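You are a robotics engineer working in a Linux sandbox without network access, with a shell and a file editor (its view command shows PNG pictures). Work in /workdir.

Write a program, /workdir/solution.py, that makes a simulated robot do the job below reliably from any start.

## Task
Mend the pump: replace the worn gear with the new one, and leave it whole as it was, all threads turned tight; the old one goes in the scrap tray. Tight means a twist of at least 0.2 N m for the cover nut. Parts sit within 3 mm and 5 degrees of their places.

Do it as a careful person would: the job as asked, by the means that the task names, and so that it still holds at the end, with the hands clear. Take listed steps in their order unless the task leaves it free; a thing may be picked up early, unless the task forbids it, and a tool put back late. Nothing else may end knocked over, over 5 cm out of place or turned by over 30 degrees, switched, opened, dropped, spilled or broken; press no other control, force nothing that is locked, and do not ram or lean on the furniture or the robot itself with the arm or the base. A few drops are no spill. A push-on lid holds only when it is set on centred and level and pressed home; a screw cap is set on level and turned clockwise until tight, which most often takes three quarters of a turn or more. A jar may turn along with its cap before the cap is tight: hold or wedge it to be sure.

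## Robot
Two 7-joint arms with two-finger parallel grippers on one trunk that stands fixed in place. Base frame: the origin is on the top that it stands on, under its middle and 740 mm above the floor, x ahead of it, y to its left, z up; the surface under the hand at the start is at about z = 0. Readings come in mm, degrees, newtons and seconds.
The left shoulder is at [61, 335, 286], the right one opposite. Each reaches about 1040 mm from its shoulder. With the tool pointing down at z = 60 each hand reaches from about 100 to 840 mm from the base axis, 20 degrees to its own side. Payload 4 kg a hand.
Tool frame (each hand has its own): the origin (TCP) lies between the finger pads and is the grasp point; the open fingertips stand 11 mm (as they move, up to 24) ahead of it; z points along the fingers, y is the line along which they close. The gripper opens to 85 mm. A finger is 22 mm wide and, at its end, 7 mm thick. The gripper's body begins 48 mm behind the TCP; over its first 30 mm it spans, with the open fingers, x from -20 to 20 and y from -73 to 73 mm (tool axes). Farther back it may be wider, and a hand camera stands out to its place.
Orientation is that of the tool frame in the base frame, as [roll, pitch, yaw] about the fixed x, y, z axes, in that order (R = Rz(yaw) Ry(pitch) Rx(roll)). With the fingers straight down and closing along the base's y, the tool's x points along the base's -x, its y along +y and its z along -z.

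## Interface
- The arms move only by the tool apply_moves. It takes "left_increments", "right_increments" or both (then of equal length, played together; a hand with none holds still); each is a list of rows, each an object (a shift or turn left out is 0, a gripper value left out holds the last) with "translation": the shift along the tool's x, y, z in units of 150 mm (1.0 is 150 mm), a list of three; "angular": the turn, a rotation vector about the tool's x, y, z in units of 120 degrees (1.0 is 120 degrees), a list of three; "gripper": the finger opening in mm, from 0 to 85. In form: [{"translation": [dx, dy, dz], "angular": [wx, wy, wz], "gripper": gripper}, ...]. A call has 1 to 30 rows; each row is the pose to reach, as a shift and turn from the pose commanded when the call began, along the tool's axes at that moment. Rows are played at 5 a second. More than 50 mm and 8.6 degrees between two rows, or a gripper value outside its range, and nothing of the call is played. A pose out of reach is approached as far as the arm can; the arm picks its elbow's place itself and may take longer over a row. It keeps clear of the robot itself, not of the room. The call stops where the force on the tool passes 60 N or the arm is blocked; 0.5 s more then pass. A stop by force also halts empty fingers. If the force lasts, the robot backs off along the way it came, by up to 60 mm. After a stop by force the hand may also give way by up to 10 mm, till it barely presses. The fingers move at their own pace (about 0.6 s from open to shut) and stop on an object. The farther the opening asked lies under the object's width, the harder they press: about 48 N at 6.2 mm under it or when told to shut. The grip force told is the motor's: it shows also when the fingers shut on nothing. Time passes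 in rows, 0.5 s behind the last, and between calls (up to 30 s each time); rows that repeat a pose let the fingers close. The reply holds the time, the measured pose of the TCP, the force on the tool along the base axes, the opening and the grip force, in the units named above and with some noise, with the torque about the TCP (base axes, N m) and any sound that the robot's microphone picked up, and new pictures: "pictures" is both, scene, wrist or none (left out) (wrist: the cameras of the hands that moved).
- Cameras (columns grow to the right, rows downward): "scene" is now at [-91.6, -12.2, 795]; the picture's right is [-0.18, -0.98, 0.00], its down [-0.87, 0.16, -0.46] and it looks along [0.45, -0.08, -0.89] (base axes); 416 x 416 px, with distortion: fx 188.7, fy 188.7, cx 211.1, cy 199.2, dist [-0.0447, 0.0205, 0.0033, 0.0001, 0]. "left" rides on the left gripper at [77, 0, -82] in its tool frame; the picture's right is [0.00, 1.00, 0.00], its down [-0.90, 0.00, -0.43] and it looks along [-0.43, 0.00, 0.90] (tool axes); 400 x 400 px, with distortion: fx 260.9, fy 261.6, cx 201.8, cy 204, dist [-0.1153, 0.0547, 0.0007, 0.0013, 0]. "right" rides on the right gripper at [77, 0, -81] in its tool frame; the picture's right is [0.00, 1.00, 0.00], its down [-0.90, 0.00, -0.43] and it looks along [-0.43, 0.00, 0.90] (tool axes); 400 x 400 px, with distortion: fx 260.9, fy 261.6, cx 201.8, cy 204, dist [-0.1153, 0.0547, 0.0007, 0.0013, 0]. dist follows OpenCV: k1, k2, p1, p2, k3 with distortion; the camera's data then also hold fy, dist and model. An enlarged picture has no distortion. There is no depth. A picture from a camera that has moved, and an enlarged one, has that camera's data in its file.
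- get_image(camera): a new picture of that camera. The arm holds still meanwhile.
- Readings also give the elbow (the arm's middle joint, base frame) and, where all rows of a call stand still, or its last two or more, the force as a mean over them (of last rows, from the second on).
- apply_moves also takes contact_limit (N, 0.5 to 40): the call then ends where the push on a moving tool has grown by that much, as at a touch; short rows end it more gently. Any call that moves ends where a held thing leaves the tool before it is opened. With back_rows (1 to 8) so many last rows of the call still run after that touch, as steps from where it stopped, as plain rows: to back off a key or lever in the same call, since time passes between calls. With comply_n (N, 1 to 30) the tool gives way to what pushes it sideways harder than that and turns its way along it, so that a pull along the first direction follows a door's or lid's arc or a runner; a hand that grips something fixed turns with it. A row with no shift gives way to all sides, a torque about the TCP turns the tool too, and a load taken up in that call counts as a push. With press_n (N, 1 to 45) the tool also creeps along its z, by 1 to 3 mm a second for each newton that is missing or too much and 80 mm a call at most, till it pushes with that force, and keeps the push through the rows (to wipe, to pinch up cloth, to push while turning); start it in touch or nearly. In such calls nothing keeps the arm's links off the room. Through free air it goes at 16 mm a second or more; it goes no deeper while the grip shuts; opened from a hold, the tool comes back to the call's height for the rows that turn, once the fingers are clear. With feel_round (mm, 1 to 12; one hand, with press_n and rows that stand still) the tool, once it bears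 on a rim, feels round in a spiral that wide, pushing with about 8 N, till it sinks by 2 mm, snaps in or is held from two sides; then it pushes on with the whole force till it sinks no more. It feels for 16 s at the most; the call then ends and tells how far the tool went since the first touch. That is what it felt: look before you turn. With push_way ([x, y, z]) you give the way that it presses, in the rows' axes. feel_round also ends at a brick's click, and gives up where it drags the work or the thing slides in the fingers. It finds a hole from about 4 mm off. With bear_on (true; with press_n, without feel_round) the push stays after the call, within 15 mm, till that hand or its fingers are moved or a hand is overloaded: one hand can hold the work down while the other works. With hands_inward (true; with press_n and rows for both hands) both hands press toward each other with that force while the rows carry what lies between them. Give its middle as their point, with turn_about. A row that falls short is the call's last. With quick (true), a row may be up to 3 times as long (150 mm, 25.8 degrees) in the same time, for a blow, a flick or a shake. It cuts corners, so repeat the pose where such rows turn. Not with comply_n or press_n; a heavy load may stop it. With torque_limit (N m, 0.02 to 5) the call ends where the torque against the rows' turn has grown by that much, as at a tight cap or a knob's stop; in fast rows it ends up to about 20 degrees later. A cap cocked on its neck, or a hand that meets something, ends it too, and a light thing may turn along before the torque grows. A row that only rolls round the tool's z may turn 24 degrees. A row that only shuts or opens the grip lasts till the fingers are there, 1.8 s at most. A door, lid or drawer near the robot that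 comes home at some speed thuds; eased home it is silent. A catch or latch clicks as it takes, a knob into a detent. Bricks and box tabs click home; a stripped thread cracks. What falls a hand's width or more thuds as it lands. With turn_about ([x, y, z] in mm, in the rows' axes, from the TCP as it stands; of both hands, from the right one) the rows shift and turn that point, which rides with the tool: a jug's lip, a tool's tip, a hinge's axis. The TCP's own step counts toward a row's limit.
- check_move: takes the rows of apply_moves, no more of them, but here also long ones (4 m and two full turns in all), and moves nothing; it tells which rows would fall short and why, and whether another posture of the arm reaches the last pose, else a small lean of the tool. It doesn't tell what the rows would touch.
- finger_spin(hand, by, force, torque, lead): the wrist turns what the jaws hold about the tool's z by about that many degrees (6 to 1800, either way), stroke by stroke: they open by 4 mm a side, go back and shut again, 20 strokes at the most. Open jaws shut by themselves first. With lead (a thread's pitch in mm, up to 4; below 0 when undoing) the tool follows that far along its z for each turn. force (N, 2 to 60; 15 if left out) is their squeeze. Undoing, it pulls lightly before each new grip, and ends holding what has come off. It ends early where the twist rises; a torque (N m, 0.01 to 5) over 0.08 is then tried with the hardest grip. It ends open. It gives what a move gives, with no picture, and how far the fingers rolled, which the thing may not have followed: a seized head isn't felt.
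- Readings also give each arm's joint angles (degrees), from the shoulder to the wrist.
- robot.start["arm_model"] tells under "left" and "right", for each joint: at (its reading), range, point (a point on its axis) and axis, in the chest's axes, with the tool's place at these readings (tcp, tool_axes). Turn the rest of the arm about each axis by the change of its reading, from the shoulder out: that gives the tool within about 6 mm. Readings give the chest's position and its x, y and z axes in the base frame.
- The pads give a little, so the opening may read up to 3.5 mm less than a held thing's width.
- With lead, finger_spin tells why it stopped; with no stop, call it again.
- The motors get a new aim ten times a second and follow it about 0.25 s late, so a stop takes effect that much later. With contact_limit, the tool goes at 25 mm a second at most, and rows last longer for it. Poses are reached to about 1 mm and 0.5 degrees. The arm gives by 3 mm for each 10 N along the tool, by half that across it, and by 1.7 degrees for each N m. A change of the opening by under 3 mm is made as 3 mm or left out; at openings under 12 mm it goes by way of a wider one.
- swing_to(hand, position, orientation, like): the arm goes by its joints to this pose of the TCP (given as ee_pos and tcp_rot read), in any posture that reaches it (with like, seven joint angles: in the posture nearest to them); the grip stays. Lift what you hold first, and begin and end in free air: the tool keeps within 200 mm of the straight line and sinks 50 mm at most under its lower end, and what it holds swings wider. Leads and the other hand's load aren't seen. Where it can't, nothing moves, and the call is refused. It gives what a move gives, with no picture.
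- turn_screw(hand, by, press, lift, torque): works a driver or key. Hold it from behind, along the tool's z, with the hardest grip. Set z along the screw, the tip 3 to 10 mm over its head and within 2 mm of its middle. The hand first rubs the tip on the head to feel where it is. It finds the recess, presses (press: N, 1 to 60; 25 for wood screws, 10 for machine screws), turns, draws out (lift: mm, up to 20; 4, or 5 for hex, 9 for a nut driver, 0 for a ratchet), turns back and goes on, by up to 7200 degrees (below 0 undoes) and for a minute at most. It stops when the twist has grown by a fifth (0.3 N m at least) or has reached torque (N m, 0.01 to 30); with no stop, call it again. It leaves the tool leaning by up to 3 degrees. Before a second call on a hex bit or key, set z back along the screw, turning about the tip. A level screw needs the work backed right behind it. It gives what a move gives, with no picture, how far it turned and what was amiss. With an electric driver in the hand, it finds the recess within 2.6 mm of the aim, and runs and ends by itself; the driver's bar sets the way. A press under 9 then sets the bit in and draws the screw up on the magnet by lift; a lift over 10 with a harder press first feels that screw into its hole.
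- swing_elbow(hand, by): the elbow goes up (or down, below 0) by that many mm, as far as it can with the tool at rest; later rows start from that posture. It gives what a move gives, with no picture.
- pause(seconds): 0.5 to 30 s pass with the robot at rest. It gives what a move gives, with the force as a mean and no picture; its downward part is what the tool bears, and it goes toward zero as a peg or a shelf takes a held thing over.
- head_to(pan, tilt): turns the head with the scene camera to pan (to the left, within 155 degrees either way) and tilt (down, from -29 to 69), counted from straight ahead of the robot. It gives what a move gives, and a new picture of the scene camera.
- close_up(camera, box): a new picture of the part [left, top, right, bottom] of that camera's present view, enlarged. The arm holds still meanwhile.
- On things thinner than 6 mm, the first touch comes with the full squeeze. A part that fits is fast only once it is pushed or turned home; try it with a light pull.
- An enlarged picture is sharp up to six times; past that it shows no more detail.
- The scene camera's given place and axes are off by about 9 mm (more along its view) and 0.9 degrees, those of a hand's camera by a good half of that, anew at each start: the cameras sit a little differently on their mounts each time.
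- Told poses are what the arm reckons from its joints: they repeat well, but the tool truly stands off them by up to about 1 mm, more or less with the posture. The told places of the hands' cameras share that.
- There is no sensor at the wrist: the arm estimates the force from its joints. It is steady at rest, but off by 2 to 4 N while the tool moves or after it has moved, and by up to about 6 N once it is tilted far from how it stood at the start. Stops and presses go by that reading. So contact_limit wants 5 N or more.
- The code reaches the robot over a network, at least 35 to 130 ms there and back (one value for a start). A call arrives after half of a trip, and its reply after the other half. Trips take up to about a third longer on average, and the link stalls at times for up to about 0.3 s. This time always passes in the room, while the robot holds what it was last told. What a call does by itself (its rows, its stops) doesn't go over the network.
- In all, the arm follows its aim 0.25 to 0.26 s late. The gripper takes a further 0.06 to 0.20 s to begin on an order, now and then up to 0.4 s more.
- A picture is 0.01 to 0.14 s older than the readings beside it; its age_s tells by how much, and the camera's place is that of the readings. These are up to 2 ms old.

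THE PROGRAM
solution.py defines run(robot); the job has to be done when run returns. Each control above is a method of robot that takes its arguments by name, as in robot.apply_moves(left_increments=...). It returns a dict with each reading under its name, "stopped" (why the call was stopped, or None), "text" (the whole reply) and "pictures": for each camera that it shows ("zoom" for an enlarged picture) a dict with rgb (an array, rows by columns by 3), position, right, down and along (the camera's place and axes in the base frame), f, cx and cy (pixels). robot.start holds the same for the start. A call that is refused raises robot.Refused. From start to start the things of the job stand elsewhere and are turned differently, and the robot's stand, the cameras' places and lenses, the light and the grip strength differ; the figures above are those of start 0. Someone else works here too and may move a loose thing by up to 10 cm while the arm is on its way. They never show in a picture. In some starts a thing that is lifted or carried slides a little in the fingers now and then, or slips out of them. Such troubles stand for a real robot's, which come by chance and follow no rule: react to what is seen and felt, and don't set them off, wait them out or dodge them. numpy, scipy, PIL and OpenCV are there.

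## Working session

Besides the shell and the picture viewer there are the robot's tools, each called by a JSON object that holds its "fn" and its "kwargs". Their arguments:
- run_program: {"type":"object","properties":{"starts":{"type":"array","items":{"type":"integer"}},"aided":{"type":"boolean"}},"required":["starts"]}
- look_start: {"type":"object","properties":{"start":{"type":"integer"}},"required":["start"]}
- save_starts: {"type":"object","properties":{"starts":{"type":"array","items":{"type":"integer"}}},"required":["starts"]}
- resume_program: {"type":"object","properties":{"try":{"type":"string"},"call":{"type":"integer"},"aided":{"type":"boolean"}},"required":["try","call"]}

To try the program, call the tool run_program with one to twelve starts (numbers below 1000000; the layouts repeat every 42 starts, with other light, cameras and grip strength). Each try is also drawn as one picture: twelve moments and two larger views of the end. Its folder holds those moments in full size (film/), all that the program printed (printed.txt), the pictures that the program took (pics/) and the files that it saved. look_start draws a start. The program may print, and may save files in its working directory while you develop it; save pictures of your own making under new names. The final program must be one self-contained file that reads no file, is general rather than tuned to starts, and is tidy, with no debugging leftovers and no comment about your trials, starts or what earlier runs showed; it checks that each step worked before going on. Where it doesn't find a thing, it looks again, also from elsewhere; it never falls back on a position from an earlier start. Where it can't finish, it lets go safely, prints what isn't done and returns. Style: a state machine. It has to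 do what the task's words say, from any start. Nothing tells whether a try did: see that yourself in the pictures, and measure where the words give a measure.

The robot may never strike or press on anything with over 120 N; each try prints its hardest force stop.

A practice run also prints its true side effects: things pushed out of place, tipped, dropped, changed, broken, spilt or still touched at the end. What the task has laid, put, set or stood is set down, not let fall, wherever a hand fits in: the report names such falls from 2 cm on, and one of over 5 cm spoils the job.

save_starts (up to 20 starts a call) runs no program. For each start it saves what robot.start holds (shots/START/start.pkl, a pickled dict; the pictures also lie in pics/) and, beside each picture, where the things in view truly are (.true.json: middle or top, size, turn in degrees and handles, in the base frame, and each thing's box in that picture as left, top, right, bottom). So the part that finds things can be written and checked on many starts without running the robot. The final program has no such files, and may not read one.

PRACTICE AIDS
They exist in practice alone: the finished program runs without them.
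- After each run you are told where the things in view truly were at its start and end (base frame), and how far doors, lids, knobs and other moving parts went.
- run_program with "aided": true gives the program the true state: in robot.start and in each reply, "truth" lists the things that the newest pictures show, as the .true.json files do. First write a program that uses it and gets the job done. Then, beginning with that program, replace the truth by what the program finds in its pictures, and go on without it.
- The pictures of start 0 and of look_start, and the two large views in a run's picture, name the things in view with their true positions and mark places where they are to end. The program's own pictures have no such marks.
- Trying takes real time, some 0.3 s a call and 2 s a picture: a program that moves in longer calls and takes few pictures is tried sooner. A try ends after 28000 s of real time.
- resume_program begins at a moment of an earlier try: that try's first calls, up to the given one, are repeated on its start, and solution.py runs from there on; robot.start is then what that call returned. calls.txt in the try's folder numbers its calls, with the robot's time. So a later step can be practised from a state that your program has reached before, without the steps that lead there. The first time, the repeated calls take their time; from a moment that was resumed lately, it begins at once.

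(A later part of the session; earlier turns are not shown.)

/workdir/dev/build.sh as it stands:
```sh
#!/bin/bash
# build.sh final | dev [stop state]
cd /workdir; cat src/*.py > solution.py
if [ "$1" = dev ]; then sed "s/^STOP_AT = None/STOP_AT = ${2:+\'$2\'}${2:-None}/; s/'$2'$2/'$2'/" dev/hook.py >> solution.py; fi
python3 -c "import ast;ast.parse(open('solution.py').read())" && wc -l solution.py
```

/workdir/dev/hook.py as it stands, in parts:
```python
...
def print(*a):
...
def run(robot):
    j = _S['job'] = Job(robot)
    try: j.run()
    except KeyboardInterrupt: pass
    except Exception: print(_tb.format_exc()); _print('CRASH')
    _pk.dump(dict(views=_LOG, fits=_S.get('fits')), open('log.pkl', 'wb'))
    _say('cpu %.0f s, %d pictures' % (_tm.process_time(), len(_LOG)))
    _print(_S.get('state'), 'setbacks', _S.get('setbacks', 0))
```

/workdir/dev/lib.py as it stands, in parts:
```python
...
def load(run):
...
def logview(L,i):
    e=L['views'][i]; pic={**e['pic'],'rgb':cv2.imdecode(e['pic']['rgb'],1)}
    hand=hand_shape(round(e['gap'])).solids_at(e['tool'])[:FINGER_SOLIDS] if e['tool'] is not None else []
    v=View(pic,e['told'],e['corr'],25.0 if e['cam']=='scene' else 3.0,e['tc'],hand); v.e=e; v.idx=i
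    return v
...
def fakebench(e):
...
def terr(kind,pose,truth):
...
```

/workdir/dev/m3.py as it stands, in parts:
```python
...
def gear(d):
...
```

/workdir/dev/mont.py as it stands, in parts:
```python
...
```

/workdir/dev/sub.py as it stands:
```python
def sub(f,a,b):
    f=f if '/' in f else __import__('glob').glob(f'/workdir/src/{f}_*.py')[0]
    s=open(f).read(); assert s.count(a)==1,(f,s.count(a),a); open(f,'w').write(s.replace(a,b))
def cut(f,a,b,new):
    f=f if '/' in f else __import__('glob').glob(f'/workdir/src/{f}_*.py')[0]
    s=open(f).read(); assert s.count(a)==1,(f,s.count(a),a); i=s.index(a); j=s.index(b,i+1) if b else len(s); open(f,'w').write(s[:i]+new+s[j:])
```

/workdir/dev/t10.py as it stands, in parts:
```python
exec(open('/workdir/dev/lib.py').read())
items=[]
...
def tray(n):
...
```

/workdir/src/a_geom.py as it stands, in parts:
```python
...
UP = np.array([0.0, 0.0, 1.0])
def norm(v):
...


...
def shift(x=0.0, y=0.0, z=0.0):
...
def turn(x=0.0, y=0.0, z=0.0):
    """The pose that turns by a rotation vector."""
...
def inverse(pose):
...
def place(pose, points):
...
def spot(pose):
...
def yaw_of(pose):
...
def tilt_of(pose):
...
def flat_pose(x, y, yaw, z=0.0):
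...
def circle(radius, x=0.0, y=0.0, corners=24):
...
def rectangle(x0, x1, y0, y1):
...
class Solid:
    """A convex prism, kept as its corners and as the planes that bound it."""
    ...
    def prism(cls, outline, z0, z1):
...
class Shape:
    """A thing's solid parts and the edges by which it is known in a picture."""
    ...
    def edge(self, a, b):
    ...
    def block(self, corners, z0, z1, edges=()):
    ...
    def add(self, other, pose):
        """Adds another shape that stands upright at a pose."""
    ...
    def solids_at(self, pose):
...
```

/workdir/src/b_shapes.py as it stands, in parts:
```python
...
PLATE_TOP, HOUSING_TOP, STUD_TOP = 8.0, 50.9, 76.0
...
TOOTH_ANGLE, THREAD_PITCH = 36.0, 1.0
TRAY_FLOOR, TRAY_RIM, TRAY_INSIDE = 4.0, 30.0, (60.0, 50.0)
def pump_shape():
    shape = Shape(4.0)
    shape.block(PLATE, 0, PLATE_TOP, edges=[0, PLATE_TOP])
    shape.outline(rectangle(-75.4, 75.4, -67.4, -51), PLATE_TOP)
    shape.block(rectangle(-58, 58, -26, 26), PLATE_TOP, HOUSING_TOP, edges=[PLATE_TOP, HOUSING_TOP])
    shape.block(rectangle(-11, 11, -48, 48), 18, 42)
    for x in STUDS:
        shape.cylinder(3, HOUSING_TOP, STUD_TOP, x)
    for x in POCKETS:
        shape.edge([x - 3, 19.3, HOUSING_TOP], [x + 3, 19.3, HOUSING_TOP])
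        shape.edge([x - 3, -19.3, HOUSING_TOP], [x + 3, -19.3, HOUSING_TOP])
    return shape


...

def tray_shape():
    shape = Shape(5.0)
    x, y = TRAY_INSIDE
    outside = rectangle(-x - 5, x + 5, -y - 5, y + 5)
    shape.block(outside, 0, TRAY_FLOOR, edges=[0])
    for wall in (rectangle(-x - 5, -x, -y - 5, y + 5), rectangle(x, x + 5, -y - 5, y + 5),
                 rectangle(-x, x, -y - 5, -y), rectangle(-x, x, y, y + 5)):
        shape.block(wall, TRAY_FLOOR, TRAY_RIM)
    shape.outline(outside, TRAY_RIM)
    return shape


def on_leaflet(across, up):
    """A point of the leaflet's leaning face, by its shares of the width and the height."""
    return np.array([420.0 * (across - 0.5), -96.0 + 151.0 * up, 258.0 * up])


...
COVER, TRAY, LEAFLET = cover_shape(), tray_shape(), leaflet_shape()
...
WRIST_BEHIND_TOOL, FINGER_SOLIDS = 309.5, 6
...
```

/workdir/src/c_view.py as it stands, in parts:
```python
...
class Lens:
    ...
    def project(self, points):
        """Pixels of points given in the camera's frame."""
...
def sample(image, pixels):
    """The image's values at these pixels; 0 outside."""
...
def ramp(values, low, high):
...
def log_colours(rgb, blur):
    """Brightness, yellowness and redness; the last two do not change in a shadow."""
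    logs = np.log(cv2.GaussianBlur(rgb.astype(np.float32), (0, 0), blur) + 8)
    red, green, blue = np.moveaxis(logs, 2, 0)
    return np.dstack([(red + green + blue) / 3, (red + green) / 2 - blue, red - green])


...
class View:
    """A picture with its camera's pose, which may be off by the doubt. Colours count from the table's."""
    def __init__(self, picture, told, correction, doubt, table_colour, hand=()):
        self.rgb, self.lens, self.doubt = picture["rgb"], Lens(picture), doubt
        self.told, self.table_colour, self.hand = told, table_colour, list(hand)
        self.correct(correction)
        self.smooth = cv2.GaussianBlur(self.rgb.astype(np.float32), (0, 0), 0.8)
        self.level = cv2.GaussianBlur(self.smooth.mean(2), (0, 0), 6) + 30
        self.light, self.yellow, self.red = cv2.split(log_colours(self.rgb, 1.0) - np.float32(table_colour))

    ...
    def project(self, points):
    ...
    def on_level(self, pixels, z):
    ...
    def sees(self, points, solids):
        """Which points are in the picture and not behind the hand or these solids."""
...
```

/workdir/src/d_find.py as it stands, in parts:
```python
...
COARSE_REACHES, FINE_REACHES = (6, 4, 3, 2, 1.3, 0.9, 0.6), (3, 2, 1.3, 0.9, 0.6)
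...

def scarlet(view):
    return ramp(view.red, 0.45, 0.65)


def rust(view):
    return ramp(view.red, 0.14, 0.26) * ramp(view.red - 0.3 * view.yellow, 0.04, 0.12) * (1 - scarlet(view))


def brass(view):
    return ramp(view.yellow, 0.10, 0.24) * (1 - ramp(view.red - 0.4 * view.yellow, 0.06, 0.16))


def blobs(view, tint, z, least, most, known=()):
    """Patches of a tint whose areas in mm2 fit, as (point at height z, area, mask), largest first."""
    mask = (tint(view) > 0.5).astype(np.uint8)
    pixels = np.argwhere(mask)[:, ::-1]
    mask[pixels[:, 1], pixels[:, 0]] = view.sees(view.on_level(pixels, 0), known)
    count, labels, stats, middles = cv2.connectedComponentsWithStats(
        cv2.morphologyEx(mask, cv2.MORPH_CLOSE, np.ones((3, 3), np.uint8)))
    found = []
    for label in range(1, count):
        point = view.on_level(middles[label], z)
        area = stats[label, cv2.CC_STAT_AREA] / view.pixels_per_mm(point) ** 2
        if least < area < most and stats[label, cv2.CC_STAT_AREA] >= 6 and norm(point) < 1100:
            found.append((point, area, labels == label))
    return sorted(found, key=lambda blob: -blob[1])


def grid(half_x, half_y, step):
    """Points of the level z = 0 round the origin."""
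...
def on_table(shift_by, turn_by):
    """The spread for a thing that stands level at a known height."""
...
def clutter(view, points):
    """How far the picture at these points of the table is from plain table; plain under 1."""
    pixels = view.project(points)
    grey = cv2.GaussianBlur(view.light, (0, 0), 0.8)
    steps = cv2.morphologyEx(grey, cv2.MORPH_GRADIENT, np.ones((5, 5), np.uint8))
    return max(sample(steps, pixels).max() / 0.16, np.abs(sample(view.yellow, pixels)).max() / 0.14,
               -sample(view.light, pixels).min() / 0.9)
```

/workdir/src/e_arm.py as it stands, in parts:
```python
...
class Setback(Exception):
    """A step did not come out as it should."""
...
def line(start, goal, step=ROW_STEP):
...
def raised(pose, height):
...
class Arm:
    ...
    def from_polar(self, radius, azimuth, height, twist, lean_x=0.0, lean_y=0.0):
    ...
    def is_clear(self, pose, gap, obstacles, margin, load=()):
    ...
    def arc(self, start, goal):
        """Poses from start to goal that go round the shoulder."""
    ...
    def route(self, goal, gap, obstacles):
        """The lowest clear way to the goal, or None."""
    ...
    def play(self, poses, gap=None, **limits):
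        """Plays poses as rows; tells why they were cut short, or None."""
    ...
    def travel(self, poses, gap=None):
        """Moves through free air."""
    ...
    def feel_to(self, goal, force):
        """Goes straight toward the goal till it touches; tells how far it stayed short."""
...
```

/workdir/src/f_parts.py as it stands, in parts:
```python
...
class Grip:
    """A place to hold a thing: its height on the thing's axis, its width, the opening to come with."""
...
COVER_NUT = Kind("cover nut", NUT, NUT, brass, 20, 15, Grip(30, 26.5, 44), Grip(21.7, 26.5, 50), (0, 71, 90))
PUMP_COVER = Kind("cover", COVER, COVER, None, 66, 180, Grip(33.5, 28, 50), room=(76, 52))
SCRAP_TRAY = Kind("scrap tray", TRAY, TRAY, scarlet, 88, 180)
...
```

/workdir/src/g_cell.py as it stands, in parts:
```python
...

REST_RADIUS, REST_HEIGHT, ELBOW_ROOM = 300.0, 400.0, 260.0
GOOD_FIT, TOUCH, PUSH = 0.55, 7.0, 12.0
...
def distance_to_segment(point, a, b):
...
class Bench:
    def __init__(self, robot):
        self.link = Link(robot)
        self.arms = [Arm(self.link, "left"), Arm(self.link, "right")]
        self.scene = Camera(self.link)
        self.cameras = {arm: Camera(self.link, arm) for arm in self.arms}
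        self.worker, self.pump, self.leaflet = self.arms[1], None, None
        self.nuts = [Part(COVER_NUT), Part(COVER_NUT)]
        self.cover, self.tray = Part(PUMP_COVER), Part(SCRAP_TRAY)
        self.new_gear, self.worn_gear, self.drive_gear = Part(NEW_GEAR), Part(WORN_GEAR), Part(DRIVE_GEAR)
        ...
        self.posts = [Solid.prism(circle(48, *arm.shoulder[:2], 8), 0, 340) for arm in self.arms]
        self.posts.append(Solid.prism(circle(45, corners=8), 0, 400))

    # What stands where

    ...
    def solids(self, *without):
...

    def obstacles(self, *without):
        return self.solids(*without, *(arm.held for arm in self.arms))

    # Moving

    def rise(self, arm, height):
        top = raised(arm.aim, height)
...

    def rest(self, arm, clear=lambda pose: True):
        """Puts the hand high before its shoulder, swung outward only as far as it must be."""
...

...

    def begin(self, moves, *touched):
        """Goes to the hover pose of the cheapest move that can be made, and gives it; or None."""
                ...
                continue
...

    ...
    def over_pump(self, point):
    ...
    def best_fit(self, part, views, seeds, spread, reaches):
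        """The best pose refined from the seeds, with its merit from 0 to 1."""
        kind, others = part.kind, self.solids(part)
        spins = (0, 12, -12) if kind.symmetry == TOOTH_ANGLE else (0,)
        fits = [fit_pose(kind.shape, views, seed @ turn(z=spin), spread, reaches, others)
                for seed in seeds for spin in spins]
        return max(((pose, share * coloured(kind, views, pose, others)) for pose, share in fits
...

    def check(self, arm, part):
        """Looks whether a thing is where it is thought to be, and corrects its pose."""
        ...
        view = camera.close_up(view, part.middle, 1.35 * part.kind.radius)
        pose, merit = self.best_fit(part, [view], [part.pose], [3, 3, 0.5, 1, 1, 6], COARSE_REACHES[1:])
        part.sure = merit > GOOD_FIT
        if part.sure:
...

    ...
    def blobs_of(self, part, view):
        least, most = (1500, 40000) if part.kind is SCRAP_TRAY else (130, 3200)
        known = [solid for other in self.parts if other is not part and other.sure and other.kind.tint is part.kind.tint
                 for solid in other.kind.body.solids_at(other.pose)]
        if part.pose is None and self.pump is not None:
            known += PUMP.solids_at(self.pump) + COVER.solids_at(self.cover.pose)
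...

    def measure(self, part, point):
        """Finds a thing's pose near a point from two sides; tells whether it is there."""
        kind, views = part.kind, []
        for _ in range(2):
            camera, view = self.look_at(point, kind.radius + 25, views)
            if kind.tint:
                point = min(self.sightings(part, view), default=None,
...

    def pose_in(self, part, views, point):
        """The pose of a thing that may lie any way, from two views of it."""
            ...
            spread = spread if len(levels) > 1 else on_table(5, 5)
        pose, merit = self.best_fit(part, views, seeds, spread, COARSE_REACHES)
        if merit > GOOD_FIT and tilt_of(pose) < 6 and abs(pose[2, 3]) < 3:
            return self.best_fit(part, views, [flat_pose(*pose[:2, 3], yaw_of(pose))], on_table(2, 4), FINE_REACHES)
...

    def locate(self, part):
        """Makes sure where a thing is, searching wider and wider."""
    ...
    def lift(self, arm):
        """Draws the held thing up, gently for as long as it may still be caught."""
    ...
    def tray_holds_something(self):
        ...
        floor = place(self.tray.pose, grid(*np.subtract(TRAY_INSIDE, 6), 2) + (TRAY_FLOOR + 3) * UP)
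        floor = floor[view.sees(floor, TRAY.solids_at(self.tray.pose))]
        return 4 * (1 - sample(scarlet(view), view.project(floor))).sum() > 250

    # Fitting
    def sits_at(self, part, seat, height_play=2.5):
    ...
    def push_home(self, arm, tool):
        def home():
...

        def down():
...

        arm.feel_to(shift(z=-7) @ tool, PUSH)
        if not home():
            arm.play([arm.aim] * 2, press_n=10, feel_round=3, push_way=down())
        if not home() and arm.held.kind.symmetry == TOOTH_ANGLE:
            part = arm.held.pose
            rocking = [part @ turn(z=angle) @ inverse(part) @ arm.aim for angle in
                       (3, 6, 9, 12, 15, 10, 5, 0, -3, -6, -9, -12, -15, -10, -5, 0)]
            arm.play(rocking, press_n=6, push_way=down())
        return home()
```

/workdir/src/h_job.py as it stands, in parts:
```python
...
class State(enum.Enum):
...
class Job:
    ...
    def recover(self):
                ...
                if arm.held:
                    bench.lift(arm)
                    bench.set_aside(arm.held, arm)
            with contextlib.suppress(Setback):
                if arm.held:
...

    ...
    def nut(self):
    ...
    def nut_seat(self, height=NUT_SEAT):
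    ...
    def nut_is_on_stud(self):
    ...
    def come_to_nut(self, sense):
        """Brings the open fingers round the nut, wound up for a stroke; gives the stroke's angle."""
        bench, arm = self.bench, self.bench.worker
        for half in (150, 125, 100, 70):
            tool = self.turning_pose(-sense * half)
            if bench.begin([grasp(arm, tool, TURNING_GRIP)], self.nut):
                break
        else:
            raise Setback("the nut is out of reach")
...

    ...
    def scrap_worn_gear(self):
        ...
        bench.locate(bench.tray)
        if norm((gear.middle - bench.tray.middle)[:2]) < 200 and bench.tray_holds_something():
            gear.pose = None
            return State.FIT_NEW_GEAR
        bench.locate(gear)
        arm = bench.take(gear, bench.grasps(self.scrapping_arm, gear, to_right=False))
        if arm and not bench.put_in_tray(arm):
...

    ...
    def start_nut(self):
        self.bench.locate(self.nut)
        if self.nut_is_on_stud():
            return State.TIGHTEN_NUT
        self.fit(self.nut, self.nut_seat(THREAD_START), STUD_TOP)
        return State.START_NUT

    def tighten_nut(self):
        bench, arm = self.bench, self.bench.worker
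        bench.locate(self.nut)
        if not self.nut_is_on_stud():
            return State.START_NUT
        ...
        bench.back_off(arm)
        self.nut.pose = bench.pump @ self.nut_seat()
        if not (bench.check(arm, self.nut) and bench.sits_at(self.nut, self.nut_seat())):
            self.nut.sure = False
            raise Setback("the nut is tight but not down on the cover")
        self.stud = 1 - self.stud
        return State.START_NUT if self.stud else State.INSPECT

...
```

```bash
cd /workdir && python3 - <<'EOF'
exec(open('dev/sub.py').read())
# colours
sub('c','''    """Brightness, yellowness and redness; the last two do not change in a shadow."""''','''    """Brightness, green over blue, and red over green; the last two do not change in a shadow."""''')
sub('c','(red + green) / 2 - blue, red - green])','green - blue, red - green])')
sub('c','self.light, self.yellow, self.red =','self.light, self.ochre, self.red =')
cut('d','def scarlet(view):','def blobs(','''def scarlet(view):
    return ramp(view.red, 0.3, 0.48) * (1 - ramp(view.ochre, 0.11, 0.2))


def rust(view):
    return ramp(view.ochre, 0.08, 0.16) * ramp(view.red - 0.42 * view.ochre, 0.03, 0.1)


def brass(view):
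    return ramp(view.ochre, 0.08, 0.19) * (1 - ramp(view.red - 0.45 * view.ochre, 0.06, 0.16))


''')
cut('d','    return max(sample(steps, pixels)',None,'''    tints = np.abs(view.ochre) + np.abs(view.red)
    return max(sample(steps, pixels).max() / 0.16, sample(tints, pixels).max() / 0.2,
               -sample(view.light, pixels).min() / 0.9)
''')
# shapes
sub('b','''    shape.block(rectangle(-58, 58, -26, 26), PLATE_TOP, HOUSING_TOP, edges=[PLATE_TOP, HOUSING_TOP])
''','''    shape.block(rectangle(-58, 58, -26, 26), PLATE_TOP, HOUSING_TOP - 1, edges=[PLATE_TOP, HOUSING_TOP])
''')
cut('b','def tray_shape():','def on_leaflet','''def tray_shape():
    shape = Shape(4.0)
    x, y = TRAY_INSIDE
    shape.block(rectangle(-x - 1.5, x + 1.5, -y - 2.5, y + 2.5), 0, TRAY_FLOOR)
    for quarter, (out, along) in enumerate([(x, y), (y, x)] * 2):
        wall = Shape(shape.spacing)
        wall.block(rectangle(out, out + 4.6, -along - 4.6, along + 4.6), TRAY_FLOOR, TRAY_RIM)
        wall.edge([out + 4.6, 3 - along, TRAY_RIM], [out + 4.6, along - 3, TRAY_RIM])
        wall.edge([out + 2, 6 - along, 0], [out + 2, along - 6, 0])
        shape.add(wall, turn(z=90 * quarter))
    return shape


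''')
sub('f','Grip(33.5, 28, 50)','Grip(32.5, 28, 50)')
# room
sub('g','''        self.posts.append(Solid.prism(circle(45, corners=8), 0, 400))
''','''        self.posts.append(Solid.prism(circle(45, corners=8), 0, 400))
        self.free_ys = [point[1] for arm in self.arms for point in (arm.shoulder, spot(arm.pose))]
''')
sub('g','''    def obstacles(self, *without):
        return self.solids(*without, *(arm.held for arm in self.arms))
''','''    def obstacles(self, *without):
        """All that the hands keep off. Far beside where they or any thing have been, there may be a wall."""
        right, left = min(self.free_ys) - SIDE_ROOM, max(self.free_ys) + SIDE_ROOM
        walls = [Solid.prism(rectangle(-2000, 2000, *ys), 0, 2000) for ys in ((-2000, right), (left, 2000))]
        return self.solids(*without, *(arm.held for arm in self.arms)) + walls
''')
sub('g','REST_RADIUS, REST_HEIGHT, ELBOW_ROOM = 300.0, 400.0, 260.0','REST_HEIGHT, ELBOW_ROOM, SIDE_ROOM = 400.0, 260.0, 85.0')
cut('g','    def rest(self, arm','    def begin(self','''    def rest(self, arm, room=lambda pose: 0.0, least=-1.0):
        """Puts the hand high before its shoulder, or farther out if that gives more room than the least."""
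        obstacles = self.obstacles()
        poses = [arm.from_polar(radius, arm.outward * azimuth, REST_HEIGHT, 0)
                 for azimuth in range(-10, 91, 10) for radius in (300, 380, 460)]
        goal = max((pose for pose in poses if arm.is_clear(pose, 85, obstacles, 8.0)), key=room, default=poses[0])
        if room(goal) > least:
            high = raised(arm.aim, REST_HEIGHT)
            arm.travel(arm.route(goal, arm.gap, obstacles) or line(arm.aim, high) + arm.arc(high, goal))

    def make_room(self, arm, target):
        """Takes the other hand out of this arm's way to a pose."""
        other, ends = self.other(arm), [spot(target), place(target, [0, 0, -WRIST_BEHIND_TOOL])]

        def room(pose):
            return min(ELBOW_ROOM, *(distance_to_segment(spot(pose), arm.shoulder, end) for end in ends))

        self.rest(other, room, room(other.aim) + 30 if other.aim[2, 3] > REST_HEIGHT - 30 else -1.0)

''')
sub('g','''        kind, views = part.kind, []
        for _ in range(2):
''','''        kind, views = part.kind, []
        self.free_ys += [point[1] - kind.radius, point[1] + kind.radius]
        for _ in range(2):
''')
sub('g','''        pose, merit = self.best_fit(part, views, seeds, spread, COARSE_REACHES)
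        if merit > GOOD_FIT and tilt''','''        if part.pose is not None and norm((part.middle - point)[:2]) < 60:
            seeds.append(part.pose)
        pose, merit = self.best_fit(part, views, seeds, spread, COARSE_REACHES)
        if merit > GOOD_FIT and tilt''')
sub('g','''        pose, merit = self.best_fit(part, [view], [part.pose], [3, 3, 0.5, 1, 1, 6], COARSE_REACHES[1:])
''','''        seed, spread = part.pose, [3, 3, 0.5, 1, 1, 6]
        if tilt_of(seed) < 1.5:
            seed, spread = flat_pose(*seed[:2, 3], yaw_of(seed), seed[2, 3]), on_table(3, 6)
        pose, merit = self.best_fit(part, [view], [seed], spread, COARSE_REACHES[1:])
''')
sub('g','''        known = [solid for other in self.parts if other is not part and other.sure and other.kind.tint is part.kind.tint
                 for solid in other.kind.body.solids_at(other.pose)]
''','''        known = [solid for other in (*self.nuts, self.new_gear) if other is not part and other.sure
                 for solid in other.kind.body.solids_at(other.pose)]
''')
sub('g','''        floor = floor[view.sees(floor, TRAY.solids_at(self.tray.pose))]
        return 4 * (1 - sample(scarlet(view), view.project(floor))).sum() > 250
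''','''        floor = floor[view.sees(floor, TRAY.solids_at(self.tray.pose)[1:])]
        return 4 * (1 - sample(scarlet(view), view.project(floor))).sum() > 300

    def is_in_tray(self, part):
        x, y, z = place(inverse(self.tray.pose), part.middle)
        return abs(x) < TRAY_INSIDE[0] and abs(y) < TRAY_INSIDE[1] and z < TRAY_RIM
''')
cut('g','        arm.feel_to(shift(z=-7) @ tool, PUSH)',None,'''        arm.feel_to(shift(z=-7) @ tool, PUSH)
        if not home() and arm.held.kind.symmetry == TOOTH_ANGLE:
            part = arm.held.pose
            rocking = [part @ turn(z=angle) @ inverse(part) @ arm.aim for angle in
                       (2, 4, 6, 8, 10, 5, 0, -2, -4, -6, -8, -10, -5, 0)]
            arm.play(rocking, press_n=6, push_way=down())
        if not home():
            arm.play([arm.aim] * 2, press_n=10, feel_round=3, push_way=down())
        return home()
''')
# job
sub('h','''        if norm((gear.middle - bench.tray.middle)[:2]) < 200 and bench.tray_holds_something():
            gear.pose = None
            return State.FIT_NEW_GEAR
        bench.locate(gear)
''','''        if not (bench.is_in_tray(gear) and bench.tray_holds_something()):
            bench.locate(gear)
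        if bench.is_in_tray(gear):
            return State.FIT_NEW_GEAR
''')
sub('h','''        bench, arm = self.bench, self.bench.worker
        bench.locate(self.nut)
        if not self.nut_is_on_stud():
            return State.PARK_NUT
        half, angle = self.come_to_nut(1)
''','''        self.bench.locate(self.nut)
        if self.nut_is_on_stud():
            self.unscrew()
        return State.PARK_NUT

    def unscrew(self):
        """Turns the nut off its thread and lifts it."""
        bench, arm = self.bench, self.bench.worker
        half, angle = self.come_to_nut(1)
''')
sub('h','''        bench.lift(arm)
        return State.PARK_NUT
''','''        bench.lift(arm)
''')
sub('h','''        self.nut.pose = bench.pump @ self.nut_seat()
        if not (bench.check(arm, self.nut) and bench.sits_at(self.nut, self.nut_seat())):
            self.nut.sure = False
            raise Setback("the nut is tight but not down on the cover")
        self.stud = 1 - self.stud
''','''        self.nut.pose, self.nut.sure = bench.pump @ self.nut_seat(), False
        bench.locate(self.nut)
        if not bench.sits_at(self.nut, self.nut_seat()):
            if self.nut_is_on_stud():
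                self.unscrew()
            raise Setback("the nut got tight before it was down on the cover")
        self.stud = 1 - self.stud
''')
EOF
cat > dev/t11.py <<'EOF'
# replay logged fits with the present code
exec(open('/workdir/dev/lib.py').read())
kinds=eval(sys.argv[1])
for s in sys.argv[2:]:
    L=load(s); seen=set()
    for f in L['fits']:
        if f[0] not in kinds or tuple(f[1]) in seen: continue
        seen.add(tuple(f[1])); vs=[logview(L,i) for i in f[1]]; b=fakebench(vs[-1].e); part=b.parts[f[0]]
        if vs[0].e['held']==f[0]: continue
        if len(vs)==2: 
            if f[0]!=3: continue
            pose,m=b.pose_in(part,vs,vs[1].on_level(vs[1].lens.size/2,15))
        else:
            if f[0] in(4,5) and not b.over_pump(part.middle): continue
            seed=part.pose; pose,m=b.best_fit(part,vs,[flat_pose(*seed[:2,3],yaw_of(seed),seed[2,3])],on_table(3,6),COARSE_REACHES[1:])
        x=''
        if f[0]==3 and len(vs)==1 and vs[0].e['held'] is None:
            v=logview(L,f[1][0]-1); floor=place(pose,grid(54,44,2)+7*UP); floor=floor[v.sees(floor,TRAY.solids_at(pose)[1:])]; x='area %.0f'%(4*(1-sample(scarlet(v),v.project(floor))).sum())
        if f[0]==3 and len(vs)==2:
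            v=logview(L,f[1][0]-1); floor=place(pose,grid(54,44,2)+7*UP); floor=floor[v.sees(floor,TRAY.solids_at(pose)[1:])]; x='EMPTY area %.0f'%(4*(1-sample(scarlet(v),v.project(floor))).sum())
        print(s[4:],part.kind.name,f[1],'%.2f>%.2f'%(f[4][1],m),terr(part.kind,pose,vs[-1].e['truth']),x)
EOF
python3 - <<'EOF'
import re
s=open('/workdir/dev/lib.py').read()
s=s.replace("    v=View(pic,e['told']","    if 'v2' not in L: e=dict(e,tc=e['tc']-[0,e['tc'][2]/2,0])\n    v=View(pic,e['told']")
open('/workdir/dev/lib.py','w').write(s)
s=open('/workdir/dev/hook.py').read()
s=s.replace("dict(views=_LOG,","dict(v2=1, views=_LOG,")
open('/workdir/dev/hook.py','w').write(s)
EOF
python3 dev/t11.py 3,4,5,6 018_start{0,1,26} > /tmp/o1 & python3 dev/t11.py 3,4,5,6 018_start{10,29,41} > /tmp/o2; wait; cat /tmp/o1 /tmp/o2 | cut -c1-130
```

```text
start0 scrap tray [44, 46] 0.54>0.75 err [-1.3  0.6 -0. ] dyaw -0.1 tilt 0.0/0 EMPTY area 2
start0 scrap tray [51, 53] 0.62>0.83 err [-1.36  0.46  0.  ] dyaw -0.1 tilt 0.0/0 EMPTY area 1
start0 worn gear [55] 0.91>0.91 err [ 0.61 -0.03 -0.  ] dyaw -0.3 tilt 0.0/0 
start0 scrap tray [57] 0.73>0.55 err [-1.01  1.79 -0.  ] dyaw -0.2 tilt 0.0/0 
start0 scrap tray [60] 0.93>1.00 err [-0.06 -0.08 -0.06] dyaw -0.1 tilt 0.0/0 area 1097
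start0 drive gear [63] 0.93>0.97 err [ 0.15  0.41 -0.  ] dyaw 0.1 tilt 0.0/0 
start0 new gear [69] 0.79>0.87 err [-0.22 -0.98 -0.  ] dyaw -0.2 tilt 0.0/0 
start1 scrap tray [38, 40] 0.71>0.88 err [-0.26 -1.08  0.  ] dyaw 0.1 tilt 0.0/0 EMPTY area 0
start1 worn gear [42] 0.92>0.94 err [-0.22 -0.83  0.  ] dyaw 0.2 tilt 0.0/0 
start1 scrap tray [44] 0.94>1.00 err [ 0.37 -1.54 -0.  ] dyaw 0.1 tilt 0.0/0 
start1 scrap tray [47] 0.91>1.00 err [-0.23 -1.07 -0.17] dyaw 0.2 tilt 0.0/0 area 1133
start1 drive gear [50] 0.92>0.97 err [-0.71 -0.85  0.  ] dyaw 0.3 tilt 0.0/0 
start1 drive gear [61] 0.96>0.99 err [-1.22 -0.6   0.  ] dyaw 0.2 tilt 0.0/0 
start1 drive gear [64] 0.95>0.97 err [-0.55 -0.85 -0.  ] dyaw 0.2 tilt 0.0/0 
start1 drive gear [79] 0.95>0.97 err [-0.15 -0.27 -0.  ] dyaw -0.1 tilt 0.0/0 
start1 new gear [87] 0.81>0.91 err [-0.39 -0.51  0.  ] dyaw 0.5 tilt 0.0/0 
start26 scrap tray [43, 45] 0.64>0.88 err [-0.04 -0.62  0.  ] dyaw -0.2 tilt 0.0/0 EMPTY area 4
start26 worn gear [47] 0.92>0.94 err [ 0.43 -1.2   0.  ] dyaw -0.2 tilt 0.0/0 
start26 scrap tray [49] 0.60>0.91 err [-0.13 -0.38 -0.  ] dyaw -0.0 tilt 0.0/0 
start26 scrap tray [52] 0.69>0.82 err [ 0.06 -0.73 -0.37] dyaw -0.1 tilt 0.0/0 area 1293
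start26 drive gear [55] 0.79>0.91 err [ 1.1  -0.03 -0.  ] dyaw -0.1 tilt 0.0/0 
start26 drive gear [66] 0.87>0.95 err [ 0.64 -1.14 -0.01] dyaw -0.3 tilt 0.0/0 
start26 new gear [72] 0.64>0.82 err [ 0.93 -0.76  0.  ] dyaw -0.7 tilt 0.0/0 
start10 scrap tray [36, 38] 0.71>1.00 err [-0.4  -0.36  0.  ] dyaw 0.1 tilt 0.0/0 EMPTY area 0
start10 worn gear [40] 0.87>0.92 err [-0.7  -0.13 -0.  ] dyaw 0.1 tilt 0.0/0 
start10 scrap tray [42] 0.62>0.71 err [-0.01 -0.1  -0.  ] dyaw 0.1 tilt 0.0/0 
start10 scrap tray [45] 0.88>1.00 err [-0.25  0.36 -0.  ] dyaw 0.1 tilt 0.0/0 area 1090
start10 scrap tray [54] 0.92>1.00 err [-0.44 -0.44 -0.25] dyaw -0.0 tilt 0.0/0 
start10 scrap tray [57] 0.73>0.77 err [ 0.16  2.11 -0.4 ] dyaw 0.1 tilt 0.0/0 area 1048
start10 scrap tray [111] 0.71>0.91 err [-0.81  2.34 -0.5 ] dyaw 0.0 tilt 0.0/0 
start10 scrap tray [114] 0.62>0.78 err [-0.85  2.84 -0.57] dyaw 0.1 tilt 0.0/0 area 1041
start10 scrap tray [162] 0.22>0.38 err [ 7.08 10.58 -0.64] dyaw 2.2 tilt 0.0/0 
start10 scrap tray [165, 167] 0.70>0.99 err [-0.58 -0.34 -0.  ] dyaw -0.3 tilt 0.0/0 EMPTY area 0
start10 scrap tray [169] 0.69>0.86 err [-0.09 -1.02 -0.  ] dyaw -0.3 tilt 0.0/0 
start10 scrap tray [172] 0.92>1.00 err [-0.24 -0.74 -0.08] dyaw -0.3 tilt 0.0/0 area 1032
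start10 drive gear [175] 0.75>0.89 err [-0.47 -0.29 -0.  ] dyaw 0.2 tilt 0.0/0 
start10 drive gear [183] 0.88>0.96 err [-0.91  0.37  0.  ] dyaw 0.2 tilt 0.0/0 
start10 new gear [189] 0.70>0.88 err [-0.57  0.34 -0.  ] dyaw -0.3 tilt 0.0/0 
start29 scrap tray [45, 47] 0.65>0.90 err [ 0.35  0.87 -0.  ] dyaw -0.1 tilt 0.0/0 EMPTY area 0
start29 worn gear [49] 0.86>0.93 err [ 0.27  0.1  -0.  ] dyaw -0.1 tilt 0.0/0 
start29 scrap tray [51] 0.79>0.97 err [ 0.22  0.52 -0.  ] dyaw -0.1 tilt 0.0/0 
start29 scrap tray [54] 0.64>0.75 err [ 0.83  4.26 -0.09] dyaw -0.0 tilt 0.0/0 area 1069
start29 scrap tray [110] 0.67>0.66 err [ 0.29  4.06 -0.26] dyaw 0.2 tilt 0.0/0 area 1208
start29 drive gear [113] 0.80>0.94 err [ 0.52  0.43 -0.  ] dyaw -0.1 tilt 0.0/0 
start29 drive gear [121] 0.90>0.93 err [ 0.13  0.34 -0.01] dyaw -0.1 tilt 0.0/0 
start29 new gear [127] 0.58>0.83 err [ 0.73 -0.17 -0.  ] dyaw -0.4 tilt 0.0/0 
start41 scrap tray [36, 38] 0.81>0.71 err [-0.82  0.28  0.  ] dyaw -0.4 tilt 0.0/0 EMPTY area 0
start41 worn gear [40] 0.93>0.93 err [0.11 0.44 0.  ] dyaw -0.3 tilt 0.0/0 
start41 scrap tray [42] 0.69>0.94 err [0.23 0.73 0.  ] dyaw -0.3 tilt 0.0/0 
start41 scrap tray [45] 0.91>0.99 err [-0.25  0.38 -0.17] dyaw -0.4 tilt 0.0/0 area 989
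start41 scrap tray [59] 0.92>1.00 err [-1.01  0.03 -0.38] dyaw -0.4 tilt 0.0/0 area 973
start41 scrap tray [73] 0.89>0.99 err [-1.35  0.48 -0.5 ] dyaw -0.3 tilt 0.0/0 area 930
start41 scrap tray [83] 0.89>0.86 err [-1.19  0.04 -0.66] dyaw -0.3 tilt 0.0/0 area 955
start41 scrap tray [93] 0.91>0.77 err [-0.94 -0.09 -0.8 ] dyaw -0.3 tilt 0.0/0 area 944
```

```bash
cd /workdir && python3 - <<'EOF'
exec(open('dev/sub.py').read())
sub('g','''        spins = (0, 12, -12) if kind.symmetry == TOOTH_ANGLE else (0,)
''','''        spins = (0, 12, -12) if kind.symmetry == TOOTH_ANGLE else (0,)
        reaches = np.maximum(reaches, kind.radius / 70)
''')
EOF
dev/build.sh dev; timeout 100 python3 dev/fake.py 1 2>&1 | tail -3; head -5 /tmp/log.txt
```

```text
2053 solution.py
right 10 [ 503. -124.  241.] [180.   0.  52.]
right 17 [510. -60. 282.] [180.   0. -68.]
('measure_pump', 0) setbacks 5
head: cannot open '/tmp/log.txt' for reading: No such file or directory
```

{"fn": "run_program", "kwargs": {"starts": [2,3,4,5,6,7,22,39,41,30,27,43], "aided": true}}

```text
start 2: the program ran to its end; ended at 702 s after 402 calls; force stops 0; side effects: none; picture: runs/019_start2/film.png
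truly, at the start (base frame, mm): new gear middle [281.0, 280.0, 22.0], turned 129.0 degrees; pump cover middle [213.0, 90.0, 62.0], turned -90.0 degrees; cover nut middle [213.0, 136.0, 73.0], turned -90.0 degrees; cover nut middle [213.0, 44.0, 73.0], turned -90.0 degrees; scrap tray top [203.0, -250.0, 4.0], turned -90.0 degrees; leaflet middle [566.0, 207.0, 133.0], turned -98.0 degrees; scrap tray middle [203.0, -250.0, 15.0], turned -90.0 degrees
truly, at the end (base frame, mm): pump cover middle [214.0, 90.0, 62.0], turned -90.0 degrees; cover nut middle [213.0, 136.0, 73.0], turned 79.0 degrees; cover nut middle [213.0, 44.0, 73.0], turned 77.0 degrees; worn gear middle [204.0, -242.0, 23.0], turned -100.0 degrees; scrap tray top [203.0, -250.0, 4.0], turned -90.0 degrees; leaflet middle [566.0, 207.0, 133.0], turned -98.0 degrees; scrap tray middle [203.0, -250.0, 15.0], turned -90.0 degrees; long roller middle [-27.0, -170.0, 23.0], turned -98.0 degrees
The pump is mended.
('inspect', 0) setbacks 1

start 3: the program ran to its end; ended at 664 s after 380 calls; force stops 0; side effects: none; picture: runs/019_start3/film.png
truly, at the start (base frame, mm): new gear middle [311.0, 238.0, 22.0], turned -165.0 degrees; pump cover middle [213.0, 90.0, 62.0], turned -90.0 degrees; cover nut middle [213.0, 136.0, 73.0], turned -90.0 degrees; cover nut middle [213.0, 44.0, 73.0], turned -90.0 degrees; scrap tray top [203.0, -250.0, 4.0], turned -90.0 degrees; leaflet middle [574.0, 115.0, 133.0], turned -86.0 degrees; scrap tray middle [203.0, -250.0, 15.0], turned -90.0 degrees
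truly, at the end (base frame, mm): new gear middle [213.0, 75.0, 47.0], turned -36.0 degrees; pump cover middle [213.0, 91.0, 62.0], turned -90.0 degrees; cover nut middle [213.0, 136.0, 73.0], turned 45.0 degrees; cover nut middle [213.0, 44.0, 73.0], turned 74.0 degrees; worn gear middle [207.0, -245.0, 23.0], turned -83.0 degrees; scrap tray top [203.0, -250.0, 4.0], turned -90.0 degrees; leaflet middle [574.0, 115.0, 133.0], turned -86.0 degrees; scrap tray middle [203.0, -250.0, 15.0], turned -90.0 degrees; long roller middle [-27.0, -170.0, 23.0], turned -98.0 degrees
The pump is mended.
('inspect', 0) setbacks 0

start 4: the program ran to its end; ended at 661 s after 381 calls; force stops 0; side effects: none; picture: runs/019_start4/film.png
truly, at the start (base frame, mm): new gear middle [267.0, 284.0, 22.0], turned -166.0 degrees; pump cover middle [213.0, -10.0, 62.0], turned -90.0 degrees; cover nut middle [213.0, 36.0, 73.0], turned -90.0 degrees; cover nut middle [213.0, -56.0, 73.0], turned -90.0 degrees; scrap tray top [203.0, -350.0, 4.0], turned -90.0 degrees; leaflet middle [598.0, -112.0, 133.0], turned -87.0 degrees; scrap tray middle [203.0, -350.0, 15.0], turned -90.0 degrees; gear holder middle [178.0, 320.0, 9.0], turned -90.0 degrees
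truly, at the end (base frame, mm): new gear middle [213.0, -25.0, 47.0], turned 107.0 degrees; pump cover middle [213.0, -9.0, 62.0], turned -90.0 degrees; cover nut middle [213.0, 36.0, 73.0], turned 77.0 degrees; cover nut middle [213.0, -56.0, 73.0], turned 73.0 degrees; worn gear middle [209.0, -354.0, 23.0], turned -127.0 degrees; scrap tray top [203.0, -350.0, 4.0], turned -90.0 degrees; long roller middle [-27.0, -270.0, 23.0], turned -98.0 degrees; scrap tray middle [203.0, -350.0, 15.0], turned -90.0 degrees
The pump is mended.
('inspect', 0) setbacks 0

start 5: the program ran to its end; ended at 876 s after 510 calls; force stops 0; side effects: none; picture: runs/019_start5/film.png
truly, at the start (base frame, mm): new gear middle [96.0, -200.0, 22.0], turned -29.0 degrees; pump cover middle [510.0, -87.0, 62.0], turned 0.0 degrees; cover nut middle [464.0, -87.0, 73.0], turned 0.0 degrees; cover nut middle [556.0, -87.0, 73.0], turned 0.0 degrees; scrap tray top [850.0, -97.0, 4.0], turned 0.0 degrees; leaflet middle [463.0, 214.0, 133.0], turned -1.0 degrees; long roller middle [770.0, -327.0, 23.0], turned -8.0 degrees; gear holder middle [180.0, -122.0, 9.0], turned 0.0 degrees
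truly, at the end (base frame, mm): pump cover middle [511.0, -87.0, 62.0], turned -1.0 degrees; cover nut middle [464.0, -87.0, 73.0], turned 97.0 degrees; cover nut middle [556.0, -87.0, 73.0], turned 91.0 degrees; worn gear middle [843.0, -92.0, 23.0], turned 17.0 degrees; scrap tray top [850.0, -97.0, 4.0], turned 0.0 degrees; long roller middle [770.0, -327.0, 23.0], turned -8.0 degrees; scrap tray middle [850.0, -97.0, 15.0], turned 0.0 degrees; leaflet middle [463.0, 214.0, 133.0], turned -1.0 degrees; gear holder middle [180.0, -122.0, 9.0], turned 0.0 degrees
('tighten_nut', 1) setbacks 5

start 6: the program ran to its end; ended at 676 s after 382 calls; force stops 0; side effects: none; picture: runs/019_start6/film.png
truly, at the start (base frame, mm): new gear middle [325.0, 248.0, 22.0], turned 121.0 degrees; pump cover middle [213.0, 90.0, 62.0], turned -90.0 degrees; cover nut middle [213.0, 136.0, 73.0], turned -90.0 degrees; cover nut middle [213.0, 44.0, 73.0], turned -90.0 degrees; scrap tray top [203.0, -250.0, 4.0], turned -90.0 degrees; leaflet middle [537.0, 145.0, 133.0], turned -92.0 degrees; scrap tray middle [203.0, -250.0, 15.0], turned -90.0 degrees; gear holder middle [178.0, 420.0, 9.0], turned -90.0 degrees
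truly, at the end (base frame, mm): new gear middle [213.0, 75.0, 47.0], turned 36.0 degrees; pump cover middle [213.0, 91.0, 62.0], turned -90.0 degrees; cover nut middle [213.0, 136.0, 73.0], turned 61.0 degrees; cover nut middle [213.0, 44.0, 73.0], turned 77.0 degrees; worn gear middle [204.0, -241.0, 23.0], turned -101.0 degrees; scrap tray top [203.0, -250.0, 4.0], turned -90.0 degrees; leaflet middle [537.0, 145.0, 133.0], turned -92.0 degrees; scrap tray middle [203.0, -250.0, 15.0], turned -90.0 degrees; long roller middle [-27.0, -170.0, 23.0], turned -98.0 degrees
The pump is mended.
('inspect', 0) setbacks 0

start 7: the program ran to its end; ended at 673 s after 406 calls; force stops 0; side effects: none; picture: runs/019_start7/film.png
truly, at the start (base frame, mm): new gear middle [248.0, -206.0, 22.0], turned -67.0 degrees; pump cover middle [510.0, -87.0, 62.0], turned 0.0 degrees; cover nut middle [464.0, -87.0, 73.0], turned 0.0 degrees; cover nut middle [556.0, -87.0, 73.0], turned 0.0 degrees; scrap tray top [850.0, -97.0, 4.0], turned 0.0 degrees; leaflet middle [587.0, 197.0, 133.0], turned -10.0 degrees
truly, at the end (base frame, mm): pump cover middle [511.0, -87.0, 62.0], turned 0.0 degrees; cover nut middle [464.0, -87.0, 73.0], turned 139.0 degrees; cover nut middle [556.0, -87.0, 73.0], turned 104.0 degrees; scrap tray top [851.0, -97.0, 4.0], turned 0.0 degrees; leaflet middle [587.0, 197.0, 133.0], turned -10.0 degrees; gear holder middle [180.0, -122.0, 9.0], turned 0.0 degrees
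The pump is mended.
('inspect', 0) setbacks 0

start 22: the program ran to its end; ended at 763 s after 442 calls; force stops 0; side effects: none; picture: runs/019_start22/film.png
truly, at the start (base frame, mm): new gear middle [61.0, 223.0, 22.0], turned -68.0 degrees; pump cover middle [213.0, -110.0, 62.0], turned -90.0 degrees; cover nut middle [213.0, -64.0, 73.0], turned -90.0 degrees; cover nut middle [213.0, -156.0, 73.0], turned -90.0 degrees; scrap tray top [203.0, -450.0, 4.0], turned -90.0 degrees; leaflet middle [495.0, -213.0, 133.0], turned -91.0 degrees; scrap tray middle [203.0, -450.0, 15.0], turned -90.0 degrees
truly, at the end (base frame, mm): pump cover middle [213.0, -111.0, 62.0], turned -90.0 degrees; cover nut middle [213.0, -64.0, 73.0], turned -39.0 degrees; cover nut middle [213.0, -156.0, 73.0], turned 63.0 degrees; worn gear middle [202.0, -449.0, 23.0], turned -100.0 degrees; scrap tray top [203.0, -452.0, 4.0], turned -90.0 degrees; leaflet middle [495.0, -213.0, 133.0], turned -91.0 degrees; gear holder middle [178.0, 220.0, 9.0], turned -90.0 degrees
The pump is mended.
('inspect', 0) setbacks 0

start 39: the program ran to its end; ended at 686 s after 407 calls; force stops 0; side effects: none; picture: runs/019_start39/film.png
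truly, at the start (base frame, mm): new gear middle [77.0, -212.0, 22.0], turned -35.0 degrees; pump cover middle [510.0, -87.0, 62.0], turned 0.0 degrees; cover nut middle [464.0, -87.0, 73.0], turned 0.0 degrees; cover nut middle [556.0, -87.0, 73.0], turned 0.0 degrees; scrap tray top [850.0, -97.0, 4.0], turned 0.0 degrees; leaflet middle [415.0, 249.0, 133.0], turned -11.0 degrees; long roller middle [770.0, -327.0, 23.0], turned -8.0 degrees
truly, at the end (base frame, mm): pump cover middle [510.0, -87.0, 62.0], turned 0.0 degrees; cover nut middle [464.0, -87.0, 73.0], turned 139.0 degrees; cover nut middle [556.0, -87.0, 73.0], turned 74.0 degrees; scrap tray top [851.0, -97.0, 4.0], turned 0.0 degrees; leaflet middle [415.0, 249.0, 133.0], turned -11.0 degrees; gear holder middle [180.0, -122.0, 9.0], turned 0.0 degrees; long roller middle [770.0, -327.0, 23.0], turned -8.0 degrees
The pump is mended.
('inspect', 0) setbacks 0

start 41: the program ran to its end; ended at 760 s after 477 calls; force stops 0; side effects: none; picture: runs/019_start41/film.png
truly, at the start (base frame, mm): new gear middle [203.0, 281.0, 16.0], turned 155.0 degrees; pump cover middle [263.0, 140.0, 62.0], turned -90.0 degrees; cover nut middle [263.0, 186.0, 73.0], turned -90.0 degrees; cover nut middle [263.0, 94.0, 73.0], turned -90.0 degrees; scrap tray top [253.0, -200.0, 4.0], turned -90.0 degrees; leaflet middle [575.0, 86.0, 133.0], turned -107.0 degrees; scrap tray middle [253.0, -200.0, 15.0], turned -90.0 degrees; gear holder middle [228.0, 470.0, 9.0], turned -90.0 degrees
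truly, at the end (base frame, mm): pump cover middle [263.0, 141.0, 62.0], turned -90.0 degrees; cover nut middle [263.0, 186.0, 73.0], turned 58.0 degrees; cover nut middle [263.0, 94.0, 73.0], turned 95.0 degrees; worn gear middle [249.0, -202.0, 26.0], turned -99.0 degrees; scrap tray top [253.0, -200.0, 4.0], turned -90.0 degrees; leaflet middle [575.0, 86.0, 133.0], turned -107.0 degrees; scrap tray middle [253.0, -200.0, 15.0], turned -90.0 degrees
The pump is mended.
('inspect', 0) setbacks 0

start 30: the program ran to its end; ended at 722 s after 426 calls; force stops 0; side effects: none; picture: runs/019_start30/film.png
truly, at the start (base frame, mm): new gear middle [118.0, 126.0, 22.0], turned 108.0 degrees; pump cover middle [213.0, -110.0, 62.0], turned -90.0 degrees; cover nut middle [213.0, -64.0, 73.0], turned -90.0 degrees; cover nut middle [213.0, -156.0, 73.0], turned -90.0 degrees; leaflet middle [559.0, -203.0, 133.0], turned -90.0 degrees; scrap tray middle [203.0, -450.0, 15.0], turned -90.0 degrees
truly, at the end (base frame, mm): pump cover middle [213.0, -111.0, 62.0], turned -90.0 degrees; cover nut middle [213.0, -64.0, 73.0], turned 54.0 degrees; cover nut middle [213.0, -156.0, 73.0], turned 10.0 degrees; worn gear middle [202.0, -447.0, 23.0], turned -102.0 degrees; scrap tray top [203.0, -452.0, 4.0], turned -90.0 degrees; leaflet middle [559.0, -203.0, 133.0], turned -90.0 degrees; gear holder middle [178.0, 220.0, 9.0], turned -90.0 degrees
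The pump is mended.
('inspect', 0) setbacks 0

start 27: the program ran to its end; ended at 675 s after 381 calls; force stops 0; side effects: none; picture: runs/019_start27/film.png
truly, at the start (base frame, mm): new gear middle [228.0, 204.0, 22.0], turned 104.0 degrees; pump cover middle [213.0, -60.0, 62.0], turned -90.0 degrees; cover nut middle [213.0, -14.0, 73.0], turned -90.0 degrees; cover nut middle [213.0, -106.0, 73.0], turned -90.0 degrees; scrap tray top [203.0, -400.0, 4.0], turned -90.0 degrees; leaflet middle [509.0, -54.0, 133.0], turned -72.0 degrees; scrap tray middle [203.0, -400.0, 15.0], turned -90.0 degrees
truly, at the end (base frame, mm): pump cover middle [213.0, -59.0, 62.0], turned -90.0 degrees; cover nut middle [213.0, -14.0, 73.0], turned 50.0 degrees; cover nut middle [213.0, -106.0, 73.0], turned 76.0 degrees; worn gear middle [209.0, -397.0, 23.0], turned -160.0 degrees; scrap tray top [203.0, -400.0, 4.0], turned -90.0 degrees; leaflet middle [509.0, -54.0, 133.0], turned -72.0 degrees; scrap tray middle [203.0, -400.0, 15.0], turned -90.0 degrees
The pump is mended.
('inspect', 0) setbacks 0

start 43: the program ran to its end; ended at 709 s after 416 calls; force stops 0; side effects: none; picture: runs/019_start43/film.png
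truly, at the start (base frame, mm): new gear middle [207.0, -137.0, 16.0], turned 61.0 degrees; pump cover middle [510.0, -87.0, 62.0], turned 0.0 degrees; cover nut middle [464.0, -87.0, 73.0], turned 0.0 degrees; cover nut middle [556.0, -87.0, 73.0], turned 0.0 degrees; scrap tray top [850.0, -97.0, 4.0], turned 0.0 degrees; leaflet middle [532.0, 300.0, 133.0], turned -3.0 degrees; gear holder middle [247.0, -208.0, 9.0], turned -34.0 degrees
truly, at the end (base frame, mm): pump cover middle [510.0, -87.0, 62.0], turned 0.0 degrees; cover nut middle [464.0, -87.0, 73.0], turned 156.0 degrees; cover nut middle [556.0, -87.0, 73.0], turned 137.0 degrees; worn gear middle [845.0, -91.0, 23.0], turned 15.0 degrees; scrap tray top [851.0, -97.0, 4.0], turned 0.0 degrees; leaflet middle [532.0, 300.0, 133.0], turned -3.0 degrees; gear holder middle [247.0, -208.0, 9.0], turned -34.0 degrees; long roller middle [770.0, -327.0, 23.0], turned -8.0 degrees
The pump is mended.
('inspect', 0) setbacks 0
```

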